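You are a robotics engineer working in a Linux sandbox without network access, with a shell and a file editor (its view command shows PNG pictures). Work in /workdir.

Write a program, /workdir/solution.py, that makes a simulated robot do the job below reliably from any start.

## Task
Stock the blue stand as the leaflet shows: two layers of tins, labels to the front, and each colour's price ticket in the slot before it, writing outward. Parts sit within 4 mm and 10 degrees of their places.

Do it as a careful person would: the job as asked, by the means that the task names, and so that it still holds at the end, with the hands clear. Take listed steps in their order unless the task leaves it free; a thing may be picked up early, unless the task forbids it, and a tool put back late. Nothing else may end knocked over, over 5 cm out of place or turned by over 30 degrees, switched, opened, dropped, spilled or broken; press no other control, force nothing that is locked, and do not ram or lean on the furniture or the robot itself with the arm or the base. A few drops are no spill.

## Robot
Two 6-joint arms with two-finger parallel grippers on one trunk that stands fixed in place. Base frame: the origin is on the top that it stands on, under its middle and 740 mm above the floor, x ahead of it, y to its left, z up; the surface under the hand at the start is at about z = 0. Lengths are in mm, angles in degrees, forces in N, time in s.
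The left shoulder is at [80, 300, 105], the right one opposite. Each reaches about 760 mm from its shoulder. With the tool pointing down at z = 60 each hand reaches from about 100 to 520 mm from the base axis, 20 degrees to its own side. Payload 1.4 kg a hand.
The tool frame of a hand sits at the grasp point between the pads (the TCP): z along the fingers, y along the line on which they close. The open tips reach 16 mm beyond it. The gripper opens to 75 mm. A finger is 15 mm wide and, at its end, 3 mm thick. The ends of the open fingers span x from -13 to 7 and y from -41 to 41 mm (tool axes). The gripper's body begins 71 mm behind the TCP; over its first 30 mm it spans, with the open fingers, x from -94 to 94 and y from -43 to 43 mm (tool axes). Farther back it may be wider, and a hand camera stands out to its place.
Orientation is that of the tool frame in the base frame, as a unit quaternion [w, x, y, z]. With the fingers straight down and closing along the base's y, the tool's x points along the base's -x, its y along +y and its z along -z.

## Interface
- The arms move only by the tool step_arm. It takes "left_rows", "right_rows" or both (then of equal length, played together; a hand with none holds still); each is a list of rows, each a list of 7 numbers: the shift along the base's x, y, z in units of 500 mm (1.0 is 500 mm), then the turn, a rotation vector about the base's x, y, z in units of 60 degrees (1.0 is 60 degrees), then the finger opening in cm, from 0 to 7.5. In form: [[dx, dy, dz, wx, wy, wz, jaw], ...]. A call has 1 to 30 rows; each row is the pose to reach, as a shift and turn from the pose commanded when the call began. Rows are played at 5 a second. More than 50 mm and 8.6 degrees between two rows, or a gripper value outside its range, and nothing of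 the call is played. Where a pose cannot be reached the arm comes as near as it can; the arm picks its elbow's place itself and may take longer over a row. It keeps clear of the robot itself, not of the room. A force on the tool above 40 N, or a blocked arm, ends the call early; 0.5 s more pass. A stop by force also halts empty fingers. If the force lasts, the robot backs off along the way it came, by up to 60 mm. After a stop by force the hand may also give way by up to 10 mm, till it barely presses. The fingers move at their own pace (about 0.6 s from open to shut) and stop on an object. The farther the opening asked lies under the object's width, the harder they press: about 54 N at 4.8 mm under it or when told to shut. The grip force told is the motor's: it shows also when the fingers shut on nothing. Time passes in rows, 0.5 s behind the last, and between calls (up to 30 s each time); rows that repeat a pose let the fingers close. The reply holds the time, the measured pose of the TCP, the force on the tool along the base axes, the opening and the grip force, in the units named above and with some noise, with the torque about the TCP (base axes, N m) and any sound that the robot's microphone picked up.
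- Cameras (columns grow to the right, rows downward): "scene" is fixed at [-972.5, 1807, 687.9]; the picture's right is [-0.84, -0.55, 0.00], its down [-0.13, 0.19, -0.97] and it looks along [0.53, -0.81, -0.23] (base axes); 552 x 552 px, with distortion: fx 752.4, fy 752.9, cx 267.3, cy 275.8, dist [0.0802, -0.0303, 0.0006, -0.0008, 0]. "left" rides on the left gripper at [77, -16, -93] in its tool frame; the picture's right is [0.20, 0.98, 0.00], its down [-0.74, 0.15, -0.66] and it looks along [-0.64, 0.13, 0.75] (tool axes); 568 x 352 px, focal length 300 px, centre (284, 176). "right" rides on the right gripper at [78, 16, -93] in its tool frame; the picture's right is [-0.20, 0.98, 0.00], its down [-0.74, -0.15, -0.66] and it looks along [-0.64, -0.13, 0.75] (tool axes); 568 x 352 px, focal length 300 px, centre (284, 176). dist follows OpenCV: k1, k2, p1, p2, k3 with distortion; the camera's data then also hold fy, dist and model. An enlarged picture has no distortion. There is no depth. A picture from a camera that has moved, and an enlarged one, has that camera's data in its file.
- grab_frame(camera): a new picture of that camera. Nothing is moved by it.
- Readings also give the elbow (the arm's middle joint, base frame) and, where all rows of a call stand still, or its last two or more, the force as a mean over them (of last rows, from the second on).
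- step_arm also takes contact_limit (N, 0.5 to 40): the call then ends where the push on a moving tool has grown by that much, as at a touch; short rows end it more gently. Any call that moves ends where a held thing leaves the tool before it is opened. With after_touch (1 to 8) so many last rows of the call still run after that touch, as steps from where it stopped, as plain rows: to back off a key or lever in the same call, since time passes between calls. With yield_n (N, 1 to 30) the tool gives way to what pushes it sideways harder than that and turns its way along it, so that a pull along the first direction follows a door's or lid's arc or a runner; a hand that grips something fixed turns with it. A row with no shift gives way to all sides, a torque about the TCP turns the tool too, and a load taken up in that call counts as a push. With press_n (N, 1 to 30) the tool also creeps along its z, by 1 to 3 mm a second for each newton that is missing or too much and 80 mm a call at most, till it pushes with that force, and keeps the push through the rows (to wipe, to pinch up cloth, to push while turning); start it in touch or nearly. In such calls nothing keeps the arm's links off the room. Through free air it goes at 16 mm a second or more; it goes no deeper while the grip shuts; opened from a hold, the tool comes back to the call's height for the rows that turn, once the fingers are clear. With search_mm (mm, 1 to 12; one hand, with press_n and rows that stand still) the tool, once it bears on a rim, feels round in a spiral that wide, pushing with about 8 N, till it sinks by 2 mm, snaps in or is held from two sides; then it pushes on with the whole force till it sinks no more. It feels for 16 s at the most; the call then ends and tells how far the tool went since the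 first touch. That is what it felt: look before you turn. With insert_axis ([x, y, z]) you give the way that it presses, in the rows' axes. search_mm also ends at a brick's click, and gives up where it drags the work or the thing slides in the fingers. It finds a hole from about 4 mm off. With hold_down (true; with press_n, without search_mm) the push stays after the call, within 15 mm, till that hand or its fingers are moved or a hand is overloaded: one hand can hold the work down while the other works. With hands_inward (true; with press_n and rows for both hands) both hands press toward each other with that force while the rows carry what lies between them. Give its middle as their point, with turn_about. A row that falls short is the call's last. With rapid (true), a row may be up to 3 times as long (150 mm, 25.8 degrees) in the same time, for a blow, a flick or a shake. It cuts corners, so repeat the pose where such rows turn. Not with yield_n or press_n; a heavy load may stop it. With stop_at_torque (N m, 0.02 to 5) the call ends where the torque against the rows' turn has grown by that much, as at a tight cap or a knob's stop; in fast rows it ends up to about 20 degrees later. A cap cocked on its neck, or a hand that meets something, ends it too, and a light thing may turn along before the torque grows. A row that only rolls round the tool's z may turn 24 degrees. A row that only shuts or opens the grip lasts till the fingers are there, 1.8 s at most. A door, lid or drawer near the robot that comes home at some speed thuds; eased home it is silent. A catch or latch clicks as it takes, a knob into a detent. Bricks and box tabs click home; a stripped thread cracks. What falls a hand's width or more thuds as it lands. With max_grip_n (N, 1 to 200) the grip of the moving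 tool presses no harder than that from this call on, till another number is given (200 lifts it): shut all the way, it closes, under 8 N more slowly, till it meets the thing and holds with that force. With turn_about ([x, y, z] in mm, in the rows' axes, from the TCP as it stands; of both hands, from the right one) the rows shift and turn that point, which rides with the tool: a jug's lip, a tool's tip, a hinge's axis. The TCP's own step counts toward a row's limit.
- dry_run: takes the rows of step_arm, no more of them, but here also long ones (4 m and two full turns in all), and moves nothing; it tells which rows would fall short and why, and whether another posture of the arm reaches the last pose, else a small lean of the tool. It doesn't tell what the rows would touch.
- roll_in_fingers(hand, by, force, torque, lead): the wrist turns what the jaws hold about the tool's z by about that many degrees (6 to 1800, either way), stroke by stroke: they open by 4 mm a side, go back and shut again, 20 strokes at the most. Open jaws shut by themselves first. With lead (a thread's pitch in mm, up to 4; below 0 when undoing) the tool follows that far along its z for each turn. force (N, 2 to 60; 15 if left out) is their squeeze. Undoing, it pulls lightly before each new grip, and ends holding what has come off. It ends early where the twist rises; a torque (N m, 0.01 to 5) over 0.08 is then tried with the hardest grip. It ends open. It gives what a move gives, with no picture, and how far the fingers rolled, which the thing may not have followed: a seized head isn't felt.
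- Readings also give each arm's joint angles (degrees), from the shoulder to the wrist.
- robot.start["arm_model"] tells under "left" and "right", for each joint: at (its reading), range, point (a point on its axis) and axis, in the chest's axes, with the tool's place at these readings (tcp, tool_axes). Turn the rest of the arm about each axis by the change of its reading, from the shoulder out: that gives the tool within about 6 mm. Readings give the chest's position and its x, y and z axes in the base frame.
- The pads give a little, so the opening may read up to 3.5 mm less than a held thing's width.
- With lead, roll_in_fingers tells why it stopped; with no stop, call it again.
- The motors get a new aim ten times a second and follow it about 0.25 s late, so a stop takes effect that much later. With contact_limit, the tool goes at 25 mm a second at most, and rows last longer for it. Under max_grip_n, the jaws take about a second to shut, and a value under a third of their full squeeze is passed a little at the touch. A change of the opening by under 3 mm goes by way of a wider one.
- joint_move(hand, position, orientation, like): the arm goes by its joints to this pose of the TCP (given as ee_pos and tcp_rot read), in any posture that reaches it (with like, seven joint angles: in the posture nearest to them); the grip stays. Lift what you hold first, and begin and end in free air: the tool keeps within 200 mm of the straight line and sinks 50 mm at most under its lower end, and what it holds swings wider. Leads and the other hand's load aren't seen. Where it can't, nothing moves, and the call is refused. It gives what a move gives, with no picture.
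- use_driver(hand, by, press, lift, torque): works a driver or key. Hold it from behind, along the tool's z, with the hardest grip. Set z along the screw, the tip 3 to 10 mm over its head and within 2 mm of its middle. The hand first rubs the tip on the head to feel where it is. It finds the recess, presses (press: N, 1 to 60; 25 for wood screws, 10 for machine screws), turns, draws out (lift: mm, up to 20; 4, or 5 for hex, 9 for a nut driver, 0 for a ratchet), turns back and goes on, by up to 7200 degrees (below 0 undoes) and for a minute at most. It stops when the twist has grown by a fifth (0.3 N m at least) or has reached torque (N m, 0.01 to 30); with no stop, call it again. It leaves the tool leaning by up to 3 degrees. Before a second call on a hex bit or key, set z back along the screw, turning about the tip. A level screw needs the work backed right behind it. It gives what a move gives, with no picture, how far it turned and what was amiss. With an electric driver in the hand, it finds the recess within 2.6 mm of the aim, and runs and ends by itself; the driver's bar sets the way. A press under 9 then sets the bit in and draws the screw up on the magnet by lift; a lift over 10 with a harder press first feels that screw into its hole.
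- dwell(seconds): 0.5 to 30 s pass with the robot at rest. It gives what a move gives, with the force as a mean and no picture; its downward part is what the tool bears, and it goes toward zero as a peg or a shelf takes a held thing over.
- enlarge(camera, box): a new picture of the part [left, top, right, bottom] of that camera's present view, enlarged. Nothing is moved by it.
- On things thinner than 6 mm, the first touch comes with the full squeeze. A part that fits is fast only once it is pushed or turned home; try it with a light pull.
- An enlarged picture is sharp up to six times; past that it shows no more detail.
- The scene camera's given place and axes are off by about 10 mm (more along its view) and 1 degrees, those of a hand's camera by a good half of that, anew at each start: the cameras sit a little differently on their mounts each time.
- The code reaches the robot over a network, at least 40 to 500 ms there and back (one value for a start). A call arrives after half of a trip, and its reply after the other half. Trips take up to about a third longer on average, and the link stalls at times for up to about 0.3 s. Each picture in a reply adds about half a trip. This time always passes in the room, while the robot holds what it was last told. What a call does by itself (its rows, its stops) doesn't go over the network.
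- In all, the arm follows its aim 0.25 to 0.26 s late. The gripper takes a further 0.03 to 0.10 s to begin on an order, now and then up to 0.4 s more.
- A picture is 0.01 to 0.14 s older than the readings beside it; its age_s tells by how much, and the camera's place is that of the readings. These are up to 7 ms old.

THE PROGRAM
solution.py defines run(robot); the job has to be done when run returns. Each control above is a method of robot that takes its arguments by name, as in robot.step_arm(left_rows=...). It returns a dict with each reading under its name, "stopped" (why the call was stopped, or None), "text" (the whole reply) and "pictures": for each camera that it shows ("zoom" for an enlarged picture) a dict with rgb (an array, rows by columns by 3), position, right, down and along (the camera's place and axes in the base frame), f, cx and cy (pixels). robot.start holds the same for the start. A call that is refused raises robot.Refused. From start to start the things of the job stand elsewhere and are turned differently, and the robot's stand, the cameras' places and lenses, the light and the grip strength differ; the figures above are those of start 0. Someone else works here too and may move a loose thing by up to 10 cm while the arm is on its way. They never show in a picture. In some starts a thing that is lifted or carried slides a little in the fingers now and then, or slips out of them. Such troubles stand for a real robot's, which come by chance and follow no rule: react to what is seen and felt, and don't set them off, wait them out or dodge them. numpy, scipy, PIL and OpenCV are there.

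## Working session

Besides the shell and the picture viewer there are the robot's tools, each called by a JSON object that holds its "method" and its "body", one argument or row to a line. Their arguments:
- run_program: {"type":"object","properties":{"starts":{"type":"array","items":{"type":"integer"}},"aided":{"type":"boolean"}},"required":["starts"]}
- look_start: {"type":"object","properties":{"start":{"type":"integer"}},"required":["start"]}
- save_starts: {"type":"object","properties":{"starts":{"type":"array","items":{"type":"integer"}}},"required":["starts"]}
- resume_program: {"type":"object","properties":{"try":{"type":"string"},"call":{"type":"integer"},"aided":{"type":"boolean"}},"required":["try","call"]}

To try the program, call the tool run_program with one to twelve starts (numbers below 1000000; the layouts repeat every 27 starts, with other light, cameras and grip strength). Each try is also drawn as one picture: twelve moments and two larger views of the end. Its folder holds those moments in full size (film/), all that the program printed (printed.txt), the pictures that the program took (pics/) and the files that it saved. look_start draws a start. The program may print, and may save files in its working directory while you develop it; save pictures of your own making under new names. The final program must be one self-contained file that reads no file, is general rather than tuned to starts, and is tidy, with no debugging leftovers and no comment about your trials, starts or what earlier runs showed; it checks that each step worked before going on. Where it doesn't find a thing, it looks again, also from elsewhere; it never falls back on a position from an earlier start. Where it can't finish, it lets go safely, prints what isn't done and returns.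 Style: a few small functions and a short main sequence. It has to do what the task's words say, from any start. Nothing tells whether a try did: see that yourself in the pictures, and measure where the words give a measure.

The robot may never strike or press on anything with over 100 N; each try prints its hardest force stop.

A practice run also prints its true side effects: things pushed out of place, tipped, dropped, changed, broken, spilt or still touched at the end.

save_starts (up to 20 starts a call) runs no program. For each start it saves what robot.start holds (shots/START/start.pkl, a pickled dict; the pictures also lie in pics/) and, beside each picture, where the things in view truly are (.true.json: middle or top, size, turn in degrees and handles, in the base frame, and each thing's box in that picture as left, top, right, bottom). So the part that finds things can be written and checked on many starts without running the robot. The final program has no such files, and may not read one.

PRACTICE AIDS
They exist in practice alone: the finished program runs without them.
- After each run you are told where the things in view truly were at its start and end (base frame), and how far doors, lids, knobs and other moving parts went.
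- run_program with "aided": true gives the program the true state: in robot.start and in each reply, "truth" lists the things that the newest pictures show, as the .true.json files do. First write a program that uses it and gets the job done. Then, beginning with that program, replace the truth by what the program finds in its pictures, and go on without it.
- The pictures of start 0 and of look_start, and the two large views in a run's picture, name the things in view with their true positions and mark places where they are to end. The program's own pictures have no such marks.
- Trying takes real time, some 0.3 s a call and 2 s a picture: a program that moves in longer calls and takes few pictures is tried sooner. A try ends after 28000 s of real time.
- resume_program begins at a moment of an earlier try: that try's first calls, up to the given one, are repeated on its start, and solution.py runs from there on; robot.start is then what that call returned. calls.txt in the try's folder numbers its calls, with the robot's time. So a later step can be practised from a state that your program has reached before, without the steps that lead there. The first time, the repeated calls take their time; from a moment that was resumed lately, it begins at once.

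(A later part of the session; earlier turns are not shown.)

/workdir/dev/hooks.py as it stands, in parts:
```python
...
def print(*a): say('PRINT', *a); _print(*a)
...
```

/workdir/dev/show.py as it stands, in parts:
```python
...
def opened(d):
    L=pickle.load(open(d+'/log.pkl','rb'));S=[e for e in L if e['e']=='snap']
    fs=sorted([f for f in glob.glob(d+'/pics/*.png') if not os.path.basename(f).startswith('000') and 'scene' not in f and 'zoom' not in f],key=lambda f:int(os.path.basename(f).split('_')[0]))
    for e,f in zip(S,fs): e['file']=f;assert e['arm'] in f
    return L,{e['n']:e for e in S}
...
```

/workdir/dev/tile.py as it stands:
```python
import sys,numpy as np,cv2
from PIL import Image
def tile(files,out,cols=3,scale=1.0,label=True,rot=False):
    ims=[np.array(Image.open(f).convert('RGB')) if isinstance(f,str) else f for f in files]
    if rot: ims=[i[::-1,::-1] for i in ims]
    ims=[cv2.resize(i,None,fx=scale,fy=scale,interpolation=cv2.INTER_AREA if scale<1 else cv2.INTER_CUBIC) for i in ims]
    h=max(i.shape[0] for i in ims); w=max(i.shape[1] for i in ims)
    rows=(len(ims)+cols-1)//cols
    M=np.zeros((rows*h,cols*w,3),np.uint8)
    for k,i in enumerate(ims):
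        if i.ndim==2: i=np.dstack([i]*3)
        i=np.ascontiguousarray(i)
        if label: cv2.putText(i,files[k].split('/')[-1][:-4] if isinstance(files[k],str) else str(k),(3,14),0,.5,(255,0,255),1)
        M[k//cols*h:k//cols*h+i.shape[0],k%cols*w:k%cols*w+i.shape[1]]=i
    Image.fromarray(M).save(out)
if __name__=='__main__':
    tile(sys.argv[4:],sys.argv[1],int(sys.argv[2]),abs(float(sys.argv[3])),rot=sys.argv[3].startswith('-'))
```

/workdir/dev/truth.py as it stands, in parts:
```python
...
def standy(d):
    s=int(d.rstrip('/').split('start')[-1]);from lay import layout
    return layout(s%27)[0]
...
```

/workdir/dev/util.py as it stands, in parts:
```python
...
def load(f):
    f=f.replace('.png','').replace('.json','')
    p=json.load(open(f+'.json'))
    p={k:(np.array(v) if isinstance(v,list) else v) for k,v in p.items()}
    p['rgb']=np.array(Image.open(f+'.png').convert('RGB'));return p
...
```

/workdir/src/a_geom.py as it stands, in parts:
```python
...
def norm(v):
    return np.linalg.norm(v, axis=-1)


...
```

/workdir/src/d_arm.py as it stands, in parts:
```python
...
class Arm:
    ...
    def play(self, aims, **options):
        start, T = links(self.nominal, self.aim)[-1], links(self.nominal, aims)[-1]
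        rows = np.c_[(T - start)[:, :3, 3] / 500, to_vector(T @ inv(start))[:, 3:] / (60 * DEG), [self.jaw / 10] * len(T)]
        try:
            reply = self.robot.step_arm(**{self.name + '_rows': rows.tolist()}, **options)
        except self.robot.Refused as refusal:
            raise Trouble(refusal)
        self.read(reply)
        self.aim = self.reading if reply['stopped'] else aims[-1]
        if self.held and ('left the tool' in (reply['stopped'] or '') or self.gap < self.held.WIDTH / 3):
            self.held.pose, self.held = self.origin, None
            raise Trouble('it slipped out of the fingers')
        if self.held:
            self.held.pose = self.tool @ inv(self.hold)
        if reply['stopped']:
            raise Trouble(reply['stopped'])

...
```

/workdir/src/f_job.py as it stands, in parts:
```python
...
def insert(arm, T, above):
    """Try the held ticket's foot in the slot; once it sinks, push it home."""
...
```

```bash
cd /workdir && export OMP_NUM_THREADS=1; grep -A14 "^ 687" runs/019_start108/say.txt | cut -c1-130; grep -A12 "^ 825" runs/019_start109/say.txt| cut -c1-130; grep -A8 "^ 731" runs/019_start109/say.txt| cut -c1-130; python3 dev/show.py runs/019_start108 dev/a.png 2 1 239 245; python3 dev/show.py runs/019_start109 dev/b.png 2 1 326 283; python3 - <<'E'
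import sys;sys.path.insert(0,'dev')
from truth import *
np.set_printoptions(precision=1)
for s,ns in ((108,(239,245,249)),(109,(283,326,330))):
    d=f'runs/019_start{s}';L,S=opened(d);sy=standy(d)
    for n in ns:
        e=S[min(S,key=lambda m:abs(m-n))];print(s,e['n'],e['tool'][:3,3],[(a['name'][:7],(np.array(a['centre'])-[310,sy,0]).tolist(),a.get('size'),a['yaw']+90) for a in e['truth'] if norm(np.array(a['centre'])-[310,sy,0]-e['tool'][:3,3])<100])
import cv2;cv2.imwrite('dev/c.png',np.vstack([cv2.imread('dev/a.png'),cv2.imread('dev/b.png')]))
E
```

```text
 687 237    left at (-1.9 85.6 60.1 y71.2 t0.5) (133, 0.63) relay 
 708 243 take l Tin green (-1.9 85.6 60.1 y71.2 t0.5) tilt 20 True gap 51.7
 713 245    hold [-0.  0.  0.  0.  0.  0.] (65, 0.28) touch [-0.3 -0.   0.3]
 718 246 PRINT leave: something is in the way
 724 249    hold [-0.  0.  0.  0.  0.  0.] (82, 0.34) touch [0.6 0.6 0. ]
 728 250 PRINT leave: something is in the way
 734 253    hold [-0.  0.  0.  0.  0.  0.] (51, 0.21) touch [-0.1  0.1  0.1]
 739 254 PRINT leave: something is in the way
 744 257    hold [-0.  0.  0.  0.  0.  0.] (73, 0.3) touch [-0.4  0.   0.2]
 748 258 PRINT leave: something is in the way
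 754 261    hold [-0.  0.  0.  0.  0.  0.] (71, 0.29) touch [0.2 0.6 0.1]
 758 262 PRINT leave: something is in the way
 760 263 PRINT stopped: the green tin at y 128, z 130 cannot be set down
 765 265    hold [-0.  0.  0.  0.  0.  0.] (73, 0.31) touch [-0.1  0.2 -0.4]
 769 266 PRINT leave: something is in the way
 825 324 take r Tin green (99.9 -455.3 48.4 y-19.2 t0.1) tilt 36 True gap 52.9
 832 326    hold [ 0.7  3.8  1.5 -0.9  0.2  0.7] (156, 0.7) touch [ 0.3 -0.1  0.4]
 835 327 PRINT leave: something is in the way
 840 330    hold [-0.1 -0.4  0.2 -1.8  0.1 -0.2] (182, 0.78) touch [-0.6  0.9  0.1]
 843 331 PRINT leave: something is in the way
 849 334    hold [ 0.1  0.1  0.1  0.  -0.1  0. ] (188, 0.81) touch [-0.6  0.9 -0.2]
 852 335 PRINT leave: something is in the way
 857 338    hold [-0.1 -0.2 -0.  -0.4  0.1 -0. ] (186, 0.79) touch [ 0.4 -0.3  0.4]
 859 340    hold [ 0.  0.  0.  0. -0.  0.] (183, 0.78) touch [-0.1  0.8  0.1]
 862 341 PRINT leave: something is in the way
 867 344    hold [-0.   0.   0.1  0.1 -0.   0. ] (182, 0.78) touch [0.6 0.2 0.5]
 870 345 PRINT leave: something is in the way
 873 346 PRINT stopped: the green tin at y 81, z 123 cannot be set down
 731 281 take l Tin yellow (84.0 465.8 47.6 y5.9 t0.4) tilt 28 True gap 52.6
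 736 283    hold [ 0.3 -1.2  1.1  0.5 -0.2 -2.2] (167, 0.78) touch [0.4 0.2 0.5]
 739 284 PRINT leave: something is in the way
 745 287    hold [-0.  0.  0.  0.  0. -0.] (162, 0.76) touch [0.2 0.1 0.4]
 749 290    hold [ 0.  -0.  -0.  -0.1 -0.1 -0.1] (165, 0.77) touch [ 0.3 -0.   0. ]
 753 292       miss [2.4 0.4 2.9] F [-0.5, 0.6, 2.9]
 756 294       miss [-0.1 -0.9  3.3] F [-0.5, 0.7, 2.4]
 759 297    left at (1.0 26.5 60.4 y-80.3 t0.4) (154, 0.76) relay 
 781 306 take r Tin yellow (1.0 26.5 60.4 y-80.3 t0.4) tilt 20 True gap 52.6
108 240 [-20.1  89.8 136.4] [('sardine', [-3.0, 86.0, 62.0], [54.0, 54.0, 88.0], 71.0)]
108 245 [-21.7 127.3 185.8] [('sardine', [-21.0, 128.0, 126.0], [54.0, 54.0, 88.0], 3.0)]
108 249 [-19.8 130.1 184.5] [('sardine', [-20.0, 131.0, 126.0], [54.0, 54.0, 88.0], 3.0)]
109 283 [-20.2  28.7 187.6] [('corned ', [-21.0, 29.0, 167.0], [54.0, 54.0, 88.0], -82.0)]
109 326 [-24.   82.1 187.8] [('sardine', [-26.0, 83.0, 168.0], [54.0, 54.0, 88.0], 80.0)]
109 330 [-25.   86.  182.2] [('sardine', [-28.0, 87.0, 163.0], [54.0, 54.0, 88.0], 80.0)]
```

View /workdir/dev/c.png

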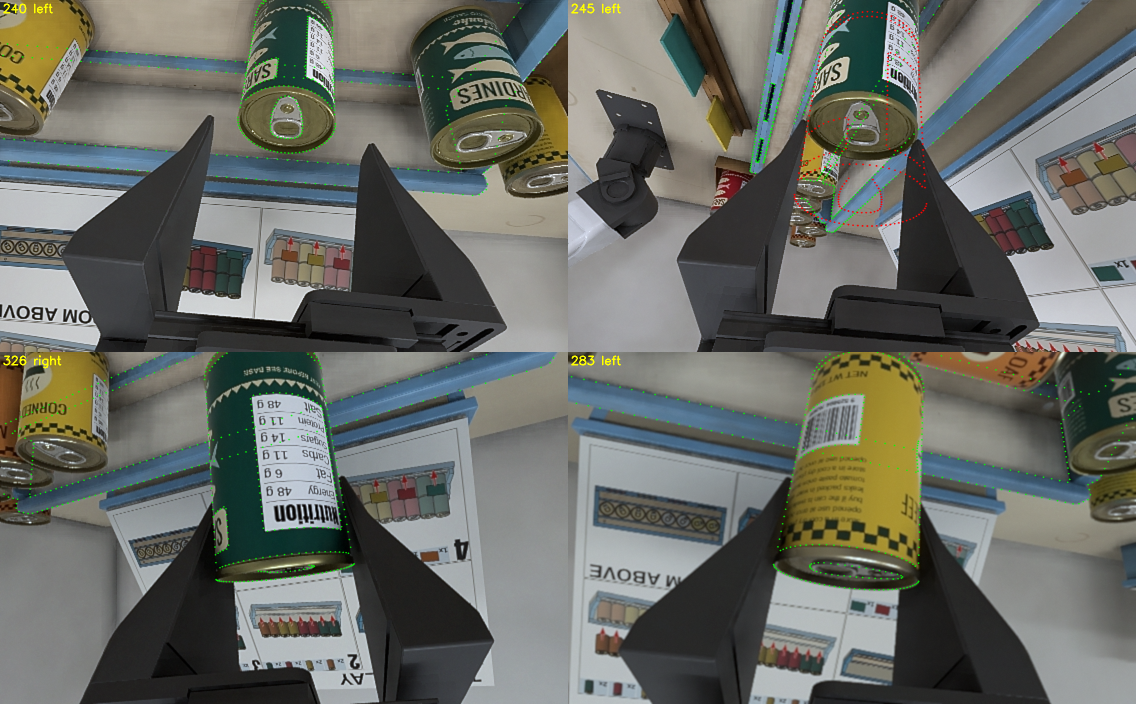

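```bash
cd /workdir && export OMP_NUM_THREADS=1; cat > dev/slips.py <<'E'
from truth import *
np.set_printoptions(precision=1)
for d in sys.argv[1:]:
    L,S=opened(d);sy=standy(d);P=[e for e in L if e['e']=='play']
    for i,e in enumerate(P):
        if e['o'].get('stopped') and 'left the tool' in e['o']['stopped']:
            b=[p for p in P[:i] if p['arm']==e['arm']];g=[p for p in b if not p['load']][-1]
            print(d,e['n'],e['arm'],'gripped at',g['tool'][:3,3],'call began',b[-1]['tool'][:3,3],'ended',e['tool'][:3,3],e['o']['stopped'][:18],'/',len(e['aims']),e['o'].get('sound'),e['o']['text'][-120:].replace('\n',' '))
            before={(a['name'],tuple(a['centre'])) for n,s in S.items() if n<e['n'] for a in s['truth'] or []};seen=[]
            for n,s in S.items():
                if e['n']<n<e['n']+45:
                    for a in s['truth'] or []:
                        c=np.array(a['centre'])
                        if not any(k==a['name'] and norm(c-p)<3 for k,p in list(before)+seen) and norm(c-[310,sy,0]-s['tool'][:3,3])>35: seen.append((a['name'],c));print('    ',n,a['name'],c-[310,sy,0],a['yaw']+90,{k:v for k,v in a.items() if k not in('name','centre','yaw','box')})
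E
python3 dev/slips.py runs/019_start{109,117,133} | cut -c1-330; python3 dev/show.py runs/019_start109 dev/a.png 2 1 -181 -183 -185 -188
```

```text
runs/019_start109 178 right gripped at [-0.3 28.8 81.7] call began [-0.3 28.8 81.7] ended [-20.9  30.5 189.1] stopped in row 11  / 11 None 0.0, 0.0, 1.0]] stopped in row 11 (right hand): the held thing left the tool; the commanded pose is now the measured one
runs/019_start117 539 right gripped at [ -50.8 -290.9   69.5] call began [ -50.8 -290.9   69.5] ended [ -51.3 -287.   165.4] stopped in row 10  / 11 None 0.0, 0.0, 1.0]] stopped in row 10 (right hand): the held thing left the tool; the commanded pose is now the measured one
     543 chili sardine tin [ -47. -289.   48.] -26.0 {'size': [54.0, 54.0, 88.0], 'tilt': 0, 'foot_top_z': [4.0, 92.0]}
     564 chili sardine tin [  0.  28. 149.] 0.0 {'size': [54.0, 54.0, 88.0], 'tilt': 0, 'foot_top_z': [106.0, 193.0]}
     579 chili sardine tin [  0.  84. 149.] 1.0 {'size': [54.0, 54.0, 88.0], 'tilt': 0, 'foot_top_z': [106.0, 193.0]}
runs/019_start133 87 right gripped at [  83.1 -452.2   68.9] call began [  80.6 -452.   174.5] ended [ 134.  -394.8  304.8] stopped in row 9 ( / 16 None .0]] heard: thud stopped in row 9 (right hand): the held thing left the tool; the commanded pose is now the measured one
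     90 sardine tin [  33. -437.   31.] 25.0 {'size': [54.0, 54.0, 88.0], 'tilt': 90, 'foot_top_z': [-7.0, 68.0]}
     90 chili sardine tin [   2. -393.   48.] 69.0 {'size': [54.0, 54.0, 88.0], 'tilt': 0, 'foot_top_z': [4.0, 91.0]}
runs/019_start133 316 right gripped at [   8.6 -326.7   69. ] call began [  10.1 -325.4  174.1] ended [  63.8 -123.9  201.6] stopped in row 10  / 17 None 0.0, 0.0, 1.0]] stopped in row 10 (right hand): the held thing left the tool; the commanded pose is now the measured one
     319 chili sardine tin [ -15. -273.   52.] -64.0 {'size': [54.0, 54.0, 88.0], 'tilt': 52, 'foot_top_z': [0.0, 103.0]}
     319 chili sardine tin [ -70. -287.   48.] -26.0 {'size': [54.0, 54.0, 88.0], 'tilt': 0, 'foot_top_z': [4.0, 91.0]}
```

View /workdir/dev/a.png

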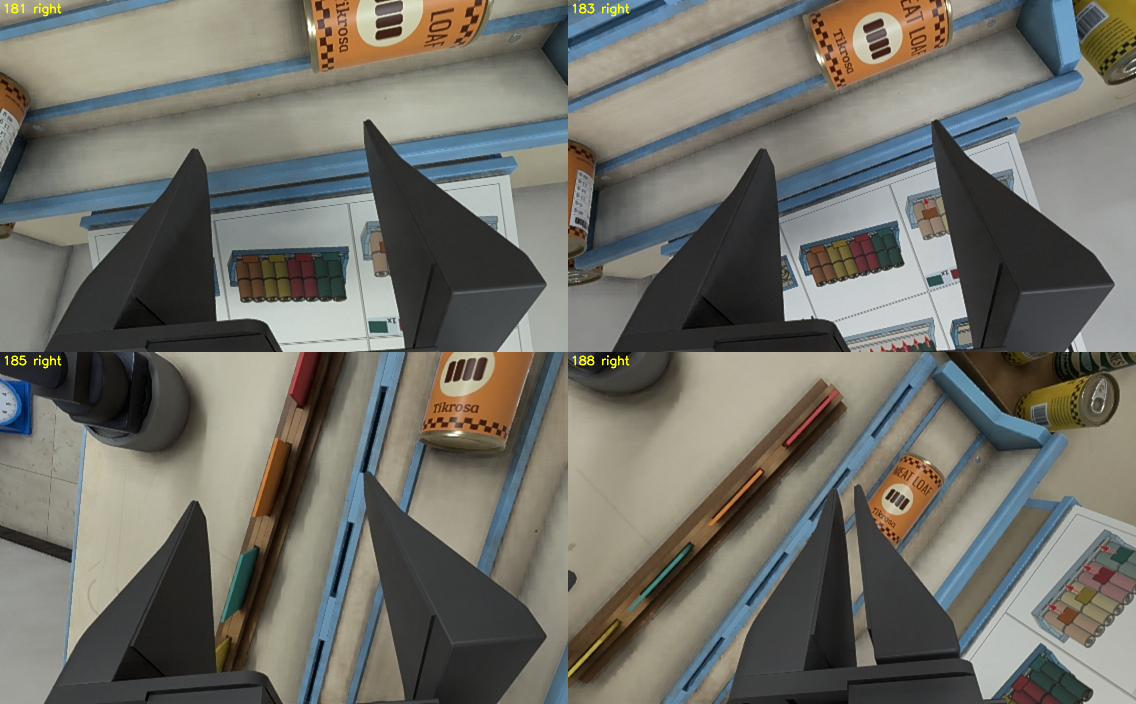

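```bash
cd /workdir && export OMP_NUM_THREADS=1; cat dev/lib.py dev/util.py | head -50; python3 - <<'E'
import sys;sys.path.insert(0,'dev')
from lib import *
t=pickle.load(open('dev/tex.pkl','rb'));print(type(t),[(k,np.shape(v)) for k,v in t.items()] if isinstance(t,dict) else [np.shape(v) for v in t])
E
grep -n "tex.pkl" dev/*.py | cut -c1-250
```

```text
import sys;sys.path.insert(0,'/workdir/dev')
from util import *
import time
for f in sorted(glob.glob('/workdir/src/[a-z]_*.py')): exec(compile(open(f).read(),f,'exec'))
def fingers(gap):
    v = np.vstack([box((-11, 0, 15), (5, 3, 16)), box((-88, 0, -80), (14, 22, -62))]) + [0, gap / 2, 0]
    return [v, v * [1, -1, 1]]
BASE={'left':shift(60,300,105),'right':shift(60,-300,105)}
def draw(pic,M,edges,ok=None,k=2,im=None):
    if im is None: im=cv2.resize(pic.rgb.clip(0,255).astype(np.uint8),None,fx=k,fy=k,interpolation=cv2.INTER_CUBIC)
    for i,u in enumerate(pic.pixels(apply(M,edges[:,:3]))):
        if abs(u).max()<3000: cv2.circle(im,tuple(np.round(((u+.5)*k-.5)*8).astype(int)),8,(0,255,0) if ok is None or len(ok)!=len(edges) or ok[i] else (255,0,0),-1,cv2.LINE_AA,3)
    return im
KIND={'sardine tin':0,'chili sardine tin':1,'corned beef tin':2,'meat loaf tin':3}
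def things(L):
    T={}
    for e in L:
        t=e['truth'];t=t['things'] if isinstance(t,dict) else t
        for a in t or []: T[tuple(a['centre'])]=a
    return list(T.values())
def cam_of(e,x):
    k=4+12*(e['arm']=='right');mt=e['mount']@from_vector(x[k+6:k+12]);S=shift(*x[:3])@turn(2,x[3])
    C=S@inv(e['M']) if 'M' in e else links(BASE[e['arm']],e['q']+x[k:k+6])[-1]@mt
    return C,mt
Q=[];_refine=refine
def refine(*a):
    r=_refine(*a);Q.append((r[2].sum(),r[2].mean()));return r
import json,glob,numpy as np,cv2,sys,os,pickle
from PIL import Image
sys.path.insert(0,'/workdir/dev')
from tile import tile
np.set_printoptions(precision=2,suppress=True,linewidth=200)
def load(f):
    f=f.replace('.png','').replace('.json','')
    p=json.load(open(f+'.json'))
    p={k:(np.array(v) if isinstance(v,list) else v) for k,v in p.items()}
    p['rgb']=np.array(Image.open(f+'.png').convert('RGB'));return p
def proj(p,X):
    d=np.array(X,float)-p['position'];z=d@p['along']
    return np.stack([p['cx']+p['f']*(d@p['right'])/z,p['cy']+p['f']*(d@p['down'])/z],-1)
def ray(p,u,v):
    return p['along']+(u-p['cx'])/p['f']*p['right']+(v-p['cy'])/p['f']*p['down']
def onz(p,u,v,z):
    d=ray(p,u,v);return p['position']+d*(z-p['position'][2])/d[2]
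def tri(obs):
    A=np.zeros((3,3));b=np.zeros(3)
    for p,u,v in obs:
        d=ray(p,u,v);d/=np.linalg.norm(d);M=np.eye(3)-np.outer(d,d);A+=M;b+=M@p['position']
    return np.linalg.solve(A,b)
def save(im,f): Image.fromarray(np.ascontiguousarray(im)).save(f)
<class 'tuple'> [(4, 184, 360, 3), (4, 160, 160, 3)]
dev/t7.py:20:pickle.dump((S,LL),open('dev/tex.pkl','wb'))
dev/u2.py:2:S,LL=pickle.load(open('dev/tex.pkl','rb'));NOSE=[-70,-29,0,31];ims=[]
```

```bash
cd /workdir && ls && ls src dev runs && wc -l src/*.py && cat src/a_geom.py src/b_vision.py
```

```text
dev
old
pics
runs
shots
solution.py
src
start0
dev:
Cs.pkl
G.pkl
G2.pkl
a.png
all.txt
arm0.py
b.png
b_vision_old.py
ba.py
ba2.py
c.png
cal.py
chain.py
e1.py
e2.py
e3.py
e4.py
e5.py
e6.py
ed.py
events.py
fake.py
foot.py
fr.py
g.pkl
hooks.py
joint.py
kin.py
lay.py
lib.py
lids.pkl
m0.png
m1.png
m2.png
m3.png
m4.png
mk.sh
mont.py
o1.txt
o2.txt
only_tickets.py
reach.py
reach2.py
refit.py
show.py
slips.py
t1.py
t2.py
t3.py
t4.py
t5.py
t6.py
t7.py
t8.py
t9.py
tex.pkl
tile.py
tinm.py
tinobs.pkl
tk.py
trace.py
truth.py
u1.py
u2.py
u3.py
u4.py
u5.py
u6.py
u7.py
u8.py
u9.py
util.py
v1.py
vis0.py
w1.py
w10.py
w2.py
w3.py
w4.py
w5.py
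w6.py
w7.py
w8.py
w9.py
wrist.py

runs:
002_start1
004_start10
004_start4
005_start4
006_start4
007_start4
008_start13
008_start23
008_start4
009_start0
009_start14
009_start16
009_start18
009_start2
009_start21
009_start24
009_start25
009_start3
009_start34
009_start6
009_start9
010_start0
010_start2
010_start9
011_start0
011_start14
011_start2
011_start3
012_start0
013_start0
014_start0
014_start10
014_start13
014_start2
014_start3
014_start4
014_start6
014_start9
015_start0
016_start2
017_start0
017_start2
017_start4
018_start0
018_start2
018_start4
019_start108
019_start109
019_start110
019_start111
019_start114
019_start117
019_start121
019_start133

src:
a_geom.py
b_vision.py
c_things.py
d_arm.py
e_plan.py
f_job.py
  100 src/a_geom.py
  241 src/b_vision.py
  259 src/c_things.py
  217 src/d_arm.py
  143 src/e_plan.py
  314 src/f_job.py
 1274 total
"""Stock the blue stand: two layers of tins, labels to the front, then the four price tickets."""
from contextlib import suppress

import cv2
import numpy as np
from scipy.ndimage import gaussian_filter1d, maximum_filter
from scipy.signal import fftconvolve
from scipy.spatial import ConvexHull
from scipy.spatial.transform import Rotation

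DEG = np.pi / 180
RNG = np.random.default_rng(0)


# ---------------------------------------------------------------- poses (4 x 4 matrices, also stacked)

def pose(rotation, position):
    T = np.zeros(np.broadcast_shapes(np.shape(rotation)[:-2], np.shape(position)[:-1]) + (4, 4))
    T[..., :3, :3], T[..., :3, 3], T[..., 3, 3] = rotation, position, 1
    return T


def shift(x=0, y=0, z=0):
    return pose(np.eye(3), np.stack(np.broadcast_arrays(x, y, z), -1))


def turn(axis, angle):
    i, j = (axis + 1) % 3, (axis + 2) % 3
    T = np.tile(np.eye(4), np.shape(angle) + (1, 1))
    T[..., i, i] = T[..., j, j] = np.cos(angle)
    T[..., j, i] = np.sin(angle)
    T[..., i, j] = -T[..., j, i]
    return T


def inv(T):
    back = np.swapaxes(T[..., :3, :3], -1, -2)
    return pose(back, -(back @ T[..., :3, 3:])[..., 0])


def apply(T, points):
    return np.asarray(points) @ np.swapaxes(T[..., :3, :3], -1, -2) + T[..., None, :3, 3]


def from_vector(v):
    """Pose from a shift and a rotation vector."""
    v = np.array(v, float)
    return pose(Rotation.from_rotvec(v[..., 3:].reshape(-1, 3)).as_matrix().reshape(v.shape[:-1] + (3, 3)), v[..., :3])


def to_vector(T):
    rotation = Rotation.from_matrix(T[..., :3, :3].reshape(-1, 3, 3)).as_rotvec()
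    return np.concatenate([T[..., :3, 3], rotation.reshape(T.shape[:-2] + (3,))], -1)


def norm(v):
    return np.linalg.norm(v, axis=-1)


def grid(*axes):
    return np.stack(np.meshgrid(*axes, indexing='ij'), -1).reshape(-1, len(axes)).astype(float)


# ---------------------------------------------------------------- kinematics

UPPER, FORE, WRIST, TCP = 264.0, 252.2, 74.0, shift(44, 0, 166.3)
CHAIN = [(shift(), 2), (shift(20), 1), (shift(z=UPPER), 1), (shift(z=FORE), 1), (shift(z=WRIST), 0), (shift(), 2)]
LIMITS = np.array([[-140, -80, 20, -74, -75, -118], [140, 110, 155, 101.7, 75, 118]]) * DEG


def links(base, q):
    """The frames of the six joints and, last, of the tool."""
    frames = [base]
    for i, (offset, axis) in enumerate(CHAIN):
        frames.append(frames[-1] @ offset @ turn(axis, q[..., i]))
    return frames[1:] + [frames[-1] @ TCP]


def joints(base, T):
    """Joint angles for a tool pose; out of reach, the elbow is straight."""
    T = inv(base) @ T @ inv(TCP)
    swing = np.arctan2(T[..., 1, 3], T[..., 0, 3])
    T = turn(2, -swing) @ T
    pitch = np.arctan2(T[..., 0, 2], T[..., 2, 2]) % (2 * np.pi)
    out, up = T[..., 0, 3] - 20 - WRIST * np.sin(pitch), T[..., 2, 3] - WRIST * np.cos(pitch)
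    elbow = np.arccos(np.clip((out ** 2 + up ** 2 - UPPER ** 2 - FORE ** 2) / (2 * UPPER * FORE), -1, 1))
    shoulder = np.arctan2(out, up) - np.arctan2(FORE * np.sin(elbow), UPPER + FORE * np.cos(elbow))
    return np.stack([swing, shoulder, elbow, pitch - shoulder - elbow, -np.arcsin(np.clip(T[..., 1, 2], -1, 1)),
                     np.arctan2(T[..., 1, 0], T[..., 1, 1])], -1)


def margin(q):
    """Degrees left to the nearest joint limit, or to where the wrist gets too near the base's axis."""
    out = 20 + np.sin(np.cumsum(q[..., 1:4], -1)) @ [UPPER, FORE, WRIST]
    return np.minimum(np.minimum(q - LIMITS[0], LIMITS[1] - q).min(-1) / DEG, (out - 40) / 5)


def grip(azimuth, tilt):
    """Fingers down, closing level; the camera looks toward azimuth and the fingers lean that way by tilt."""
    return turn(2, azimuth) @ turn(1, np.pi - tilt)


# ---------------------------------------------------------------- solids (convex, as rows of planes)

def box(low, high):
    return grid(*zip(low, high))


def prism(profile, *ys):
    """The corners at both ends of a profile in x and z."""
    return np.array([[(x, y, z) for x, z in profile] for y in ys], float)


def hull(points):
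    return np.unique(ConvexHull(np.reshape(points, (-1, 3))).equations.round(7), axis=0)


def block(low, high):
    return hull(box(low, high))


def placed(T, solids):
    return [solid @ inv(T) for solid in solids]


def distance(solids, points):
    """From each point to the nearest solid; a little short near corners."""
    flat = np.c_[points.reshape(-1, 3), np.ones(points.size // 3)].astype(np.float32)
    solids = [s.astype(np.float32) for s in solids]
    parts = [np.min([(s @ part.T).max(0) for s in solids], 0) for part in np.array_split(flat, len(flat) // 8000 + 1)]
    return np.concatenate(parts).reshape(points.shape[:-1])


def first_hit(solids, rays):
    """How far rays from the origin get, in multiples of their length."""
    nearest = np.full(rays.size // 3, np.inf)
    for s in solids:
        slope = s[:, :3] @ rays.reshape(-1, 3).T + 1e-12
        t = -s[:, 3:] / slope
        enter, leave = np.where(slope < 0, t, 0).max(0), np.where(slope > 0, t, np.inf).min(0)
        nearest = np.where(enter < leave, np.minimum(enter, nearest), nearest)
    return nearest.reshape(rays.shape[:-1])


def segment(a, b, step):
    """Points along a line and the direction at each, as rows of six."""
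    n = int(norm(b - a) / step) + (norm(b - a) > 2)
    return np.array([np.r_[a + (b - a) * (k + .5) / n, (b - a) / norm(b - a)] for k in range(n)]).reshape(-1, 6)


def outline(corners, step):
    return np.vstack([segment(a, b, step) for a, b in zip(corners, np.roll(corners, -1, 0))])


def wires(ends, step):
    """All edges of a prism."""
    return np.vstack([outline(end, step) for end in ends] + [segment(a, b, 1.3 * step) for a, b in zip(*ends)])


def tinted(edges, colour):
    """Edges with the colour weights of the step expected across them (zeros: any step)."""
    return np.c_[edges, np.broadcast_to(colour, (len(edges), 3))]


# ---------------------------------------------------------------- fitting models to pictures

def camera_pose(data):
    return pose(Rotation.from_matrix(np.transpose([data['right'], data['down'], data['along']])).as_matrix(), data['position'])


class Picture:
    """A hand camera's picture, white-balanced on the grey hand. M always is a model's pose in this camera's frame."""

    def __init__(self, data, camera, hand):
        rgb, self.camera, self.hand = np.array(data['rgb'], np.float32), camera, hand
        self.f, self.centre, self.size = data['f'], np.array([data['cx'], data['cy']]) - .5, np.array(rgb.shape[1::-1])
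        spots = grid(*(np.arange(4, n, 8) for n in self.size))
        rgb /= np.median(sample(rgb, spots[np.isfinite(first_hit(hand, self.rays(spots)))]), 0) + 3
        self.rgb = rgb * 170 / np.percentile(rgb[::4, ::4].mean(-1), 90)

    def pixels(self, points):
        return points[..., :2] / np.maximum(points[..., 2:], 1) * self.f + self.centre

    def rays(self, pixels):
        return np.concatenate([(pixels - self.centre) / self.f, np.ones_like(pixels[..., :1])], -1)

    def inside(self, pixels, rim=2):
        return ((pixels >= rim) & (pixels <= self.size - 1 - rim)).all(-1)

    def across(self, M, edges):
        """Where a model's edge points show, and the unit normals there."""
        at = self.pixels(apply(M, edges[:, :3]))
        along = self.pixels(apply(M, edges[:, :3] + .5 * edges[:, 3:6])) - at
        return at, along[:, ::-1] * [1, -1] / (norm(along)[:, None] + 1e-9)

    def unhidden(self, points, solids, rim=0):
        """Which points (camera frame) show, with that many pixels to spare."""
        at = self.pixels(points)
        shown = self.inside(at) & (points[..., 2] > 20)
        around = at[shown] + rim * np.array([[[1, 0]], [[-1, 0]], [[0, 1]], [[0, -1]]])[:4 if rim else 1]
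        shown[shown] = (first_hit(solids, self.rays(around)) > points[shown][:, 2]).all(0)
        return shown


def sample(image, pixels):
    flat = pixels.reshape(-1, pixels.shape[-2], 2).astype(np.float32)
    values = cv2.remap(image, flat, None, cv2.INTER_LINEAR, borderMode=cv2.BORDER_REPLICATE)
    return values.reshape(pixels.shape[:-1] + image.shape[2:])


def spread(*deviations):
    """Covariance of a pose from its deviations: three in mm, three in degrees."""
    return np.diag((np.array(deviations) * np.repeat([1, DEG], 3)) ** 2)


def blur_for(picture, M, covariance, points):
    """By how many pixels the points in view may be off."""
    probes = apply(M @ from_vector(RNG.multivariate_normal(np.zeros(6), covariance, 30)), points)
    seen = picture.inside(picture.pixels(probes.mean(0))) & (probes[..., 2].min(0) > 20)
    return np.median(norm(picture.pixels(probes).std(0))[seen]) if seen.any() else 0


def search(score, covariance, blurs, count):
    """Cross-entropy search, from coarse to fine, for the move with the best score(moves, blur, mean)."""
    mean, scatter, weight = np.zeros(6), covariance, np.linalg.inv(covariance)
    for k, blur in enumerate(blurs):
        moves = RNG.multivariate_normal(mean, scatter, count if k else 5 * count)
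        scores = score(moves, blur, mean) - .003 * (moves @ weight * moves).sum(1)
        best = moves[np.argsort(-scores)[:25]]
        mean, scatter = best.mean(0), 1.3 * np.cov(best.T) + .03 * scatter
    return mean


def strength(steps, weights):
    return np.where(weights.any(-1), (steps * weights).sum(-1), .6 * norm(steps))


def seek(picture, M, edges_at, covariance):
    """Bring a model's edges near to the steps in the picture."""
    def score(moves, blur, mean):
        edges = edges_at(M @ from_vector(mean))[::2]
        if len(edges) < 5:
            return np.zeros(len(moves))
        normal = picture.across(M @ from_vector(mean), edges)[1] * blur
        at, image = picture.pixels(apply(M @ from_vector(moves), edges[:, :3])), cv2.GaussianBlur(picture.rgb, (0, 0), blur)
        return np.tanh(strength(sample(image, at + normal) - sample(image, at - normal), edges[:, 6:]) / 30).mean(-1)
    doubt = blur_for(picture, M, covariance, edges_at(M)[:, :3])
    return M @ from_vector(search(score, covariance, np.geomspace(np.clip(doubt / 2, 1.5, 7), 1.2, 7), 250))


def find_edges(picture, M, edges, reach):
    """Look along each edge's normal for its step."""
    at, normal = picture.across(M, edges)
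    steps = np.arange(-reach - 3, reach + 3.1, .5)
    line = at[:, None] + steps[:, None] * normal[:, None]
    colours = sum(sample(picture.rgb, line + k * normal[:, None, ::-1] * [1, -1]) for k in (-.8, 0, .8)) / 3
    height = strength(2 * gaussian_filter1d(colours, 1.4, axis=1, order=1), edges[:, None, 6:])
    peak = (height > np.roll(height, 1, 1)) & (height >= np.roll(height, -1, 1)) & (height > 3)
    peak &= picture.inside(line, 1) & (abs(steps) <= reach)
    row, k = np.arange(len(at)), (peak * np.minimum(height, 20) * (1 - .5 * abs(steps) / reach)).argmax(1)
    a, b, c = (height[row, k + i] for i in (-1, 0, 1))
    offset = steps[k] + .25 * (a - c) / np.minimum(a - 2 * b + c, -1e-6)
    return peak[row, k], at + normal * offset[:, None], normal


def refine(picture, M, edges_at, prior, covariance, reaches):
    """Fit M to a model's edges. Gives the pose, what the picture tells of it, and which edges fit."""
    weight = np.linalg.inv(covariance)
    for reach in reaches:
        edges = edges_at(M)
        if len(edges) < 10:
            return M, np.zeros((6, 6)), np.zeros(1, bool)
        found, target, normal = find_edges(picture, M, edges, reach)
        for _ in range(3):
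            points = apply(M, edges[:, :3])
            error = ((target - picture.pixels(points)) * normal).sum(1)
            push = np.c_[normal, -(normal * points[:, :2]).sum(1) / points[:, 2]] * picture.f / points[:, 2:] @ M[:3, :3]
            J = np.c_[push, np.cross(edges[:, :3], push)]
            trust = found / (1 + (4 * error / reach) ** 2)
            information = J.T * trust @ J
            gradient = J.T @ (trust * error) - weight @ to_vector(inv(prior) @ M)
            M = M @ from_vector(np.linalg.solve(information + weight, gradient))
    return M, information, found & (abs(error) < .6 + .15 * picture.f / points[:, 2])


def silhouette(picture, M, solids, edges, colour):
    """Those edges that bound the solids in the picture, with the step expected there."""
    at, normal = picture.across(M, edges)
    hits = first_hit(placed(M, solids), picture.rays(at + np.array([1.5, -1.5, .1, -.1])[:, None, None] * normal))
    depth, clear = apply(M, edges[:, :3])[:, 2], np.isinf(hits)
    keep = (clear[0] != clear[1]) & (clear[2] | clear[3]) & (abs(hits[:2].min(0) - depth) < .06 * depth)
    return tinted(edges, np.outer(np.where(clear[0], -1, 1), colour))[keep]


# ---------------------------------------------------------------- the stand: its frame is the world's
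# The origin lies on the table under the middle of the row, x points to the back and y to the left.

FLOOR, RAIL_TOP, SLOT_X, WALL_Y, PITCH = 18, 21, -72.5, 224.3, 55.5
SLOT_YS = PITCH * np.array([3, 1, -1, -3])
BLUE, DARK = np.array([-1, 0, 1]), -np.ones(3) / 3
SIDE_WALL = ([(-59.6, 19), (-59.6, 41.2), (20.3, 49.4), (63, 49.4), (63, 19)],
             [(20.3, 49.4), (50.4, 84), (63, 84), (63, 49.4)])
BLUE_PARTS = [  # the ticket rail, two guide strips, the cap of the back, the side walls
    prism([(-80.8, 0), (-80.8, RAIL_TOP), (-63, RAIL_TOP), (-63, 20)], -240, 240),
    prism([(-37.8, 18.8), (-37.8, 22.4), (-33, 22.4), (-30.8, 19.5)], -WALL_Y, WALL_Y),
    prism([(38.2, 19), (38.2, 22.2), (33, 22.2), (30, 18.2)], -WALL_Y, WALL_Y),
    prism([(61, 85.9), (59.9, 87), (59.9, 97), (60.6, 97.8), (73.5, 97.8), (74.5, 97), (74.5, 86.5)], -239, 239),
] + [prism(profile, s * WALL_Y, s * 239.8) for profile in SIDE_WALL for s in (1, -1)]
BLUE_SOLIDS = [hull(part) for part in BLUE_PARTS]
BLUE_EDGES = np.vstack([wires(part, 6) for part in BLUE_PARTS])
SLOT = np.array([(-2.5, -34.25, 0), (2.5, -34.25, 0), (2.5, 34.25, 0), (-2.5, 34.25, 0)]) + (SLOT_X, 0, RAIL_TOP)
SLOT_EDGES = tinted(np.vstack([segment(SLOT[i - 1], SLOT[i], 2 if i % 2 else 10) + (0, y, 0, 0, 0, 0)
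                               for y in SLOT_YS for i in range(4)]), DARK)
STAND_PATCHES = np.vstack(  # points with a weight for being blue
    [np.c_[grid([x], np.linspace(-215, 215, 15), [z]), [w] * 15] for x, z, w in (
        (-78, 20, 2), (-66, 20, 1), (-50, 18, -2), (-35, 21, 1), (-18, 18, -1), (18, 18, -1), (35, 21, 1),
        (50, 18, -1), (68, 98, 2), (-95, 0, -2))]
    + [np.c_[grid(np.linspace(-55, 15, 6), [y, -y], [z]), [w] * 12] for y, z, w in (
        (234, 44, 4), (200, 18, -2), (265, 30, -2))])


def stand_edges(picture, M, blockers):
    slots = SLOT_EDGES[picture.unhidden(apply(M, SLOT_EDGES[:, :3] + [0, 0, 1]), placed(M, BLUE_SOLIDS[3:]))]
    edges = BLUE_EDGES[picture.inside(picture.pixels(apply(M, BLUE_EDGES[:, :3])))]
    edges = np.vstack([silhouette(picture, M, BLUE_SOLIDS, edges, BLUE), slots])
    return edges[picture.unhidden(apply(M, edges[:, :3]), blockers, 4)]


def fit_stand(picture, covariance, blockers):
    """The stand's pose, from a camera pose that is about as far off as the covariance says."""
    M = prior = inv(picture.camera)
    doubt = blur_for(picture, M, covariance, STAND_PATCHES[:, :3])
    if doubt > 6:
        blueness = picture.rgb @ BLUE / (picture.rgb.sum(-1) + 60)
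        blue = np.clip((blueness - np.percentile(blueness, 30) - .09) * 25, 0, 1).astype(np.float32)

        def score(moves, blur, mean):
            at = picture.pixels(apply(prior @ from_vector(moves), STAND_PATCHES[:, :3]))
            return sample(cv2.GaussianBlur(blue, (0, 0), blur), at) * picture.inside(at) @ STAND_PATCHES[:, 3] / 100
        M = M @ from_vector(search(score, covariance, np.geomspace(min(doubt / 3, 9), 1.2, 10), 800))
    return refine(picture, M, lambda M: stand_edges(picture, M, blockers), prior, covariance, (8, 5, 3, 2, 2))
```

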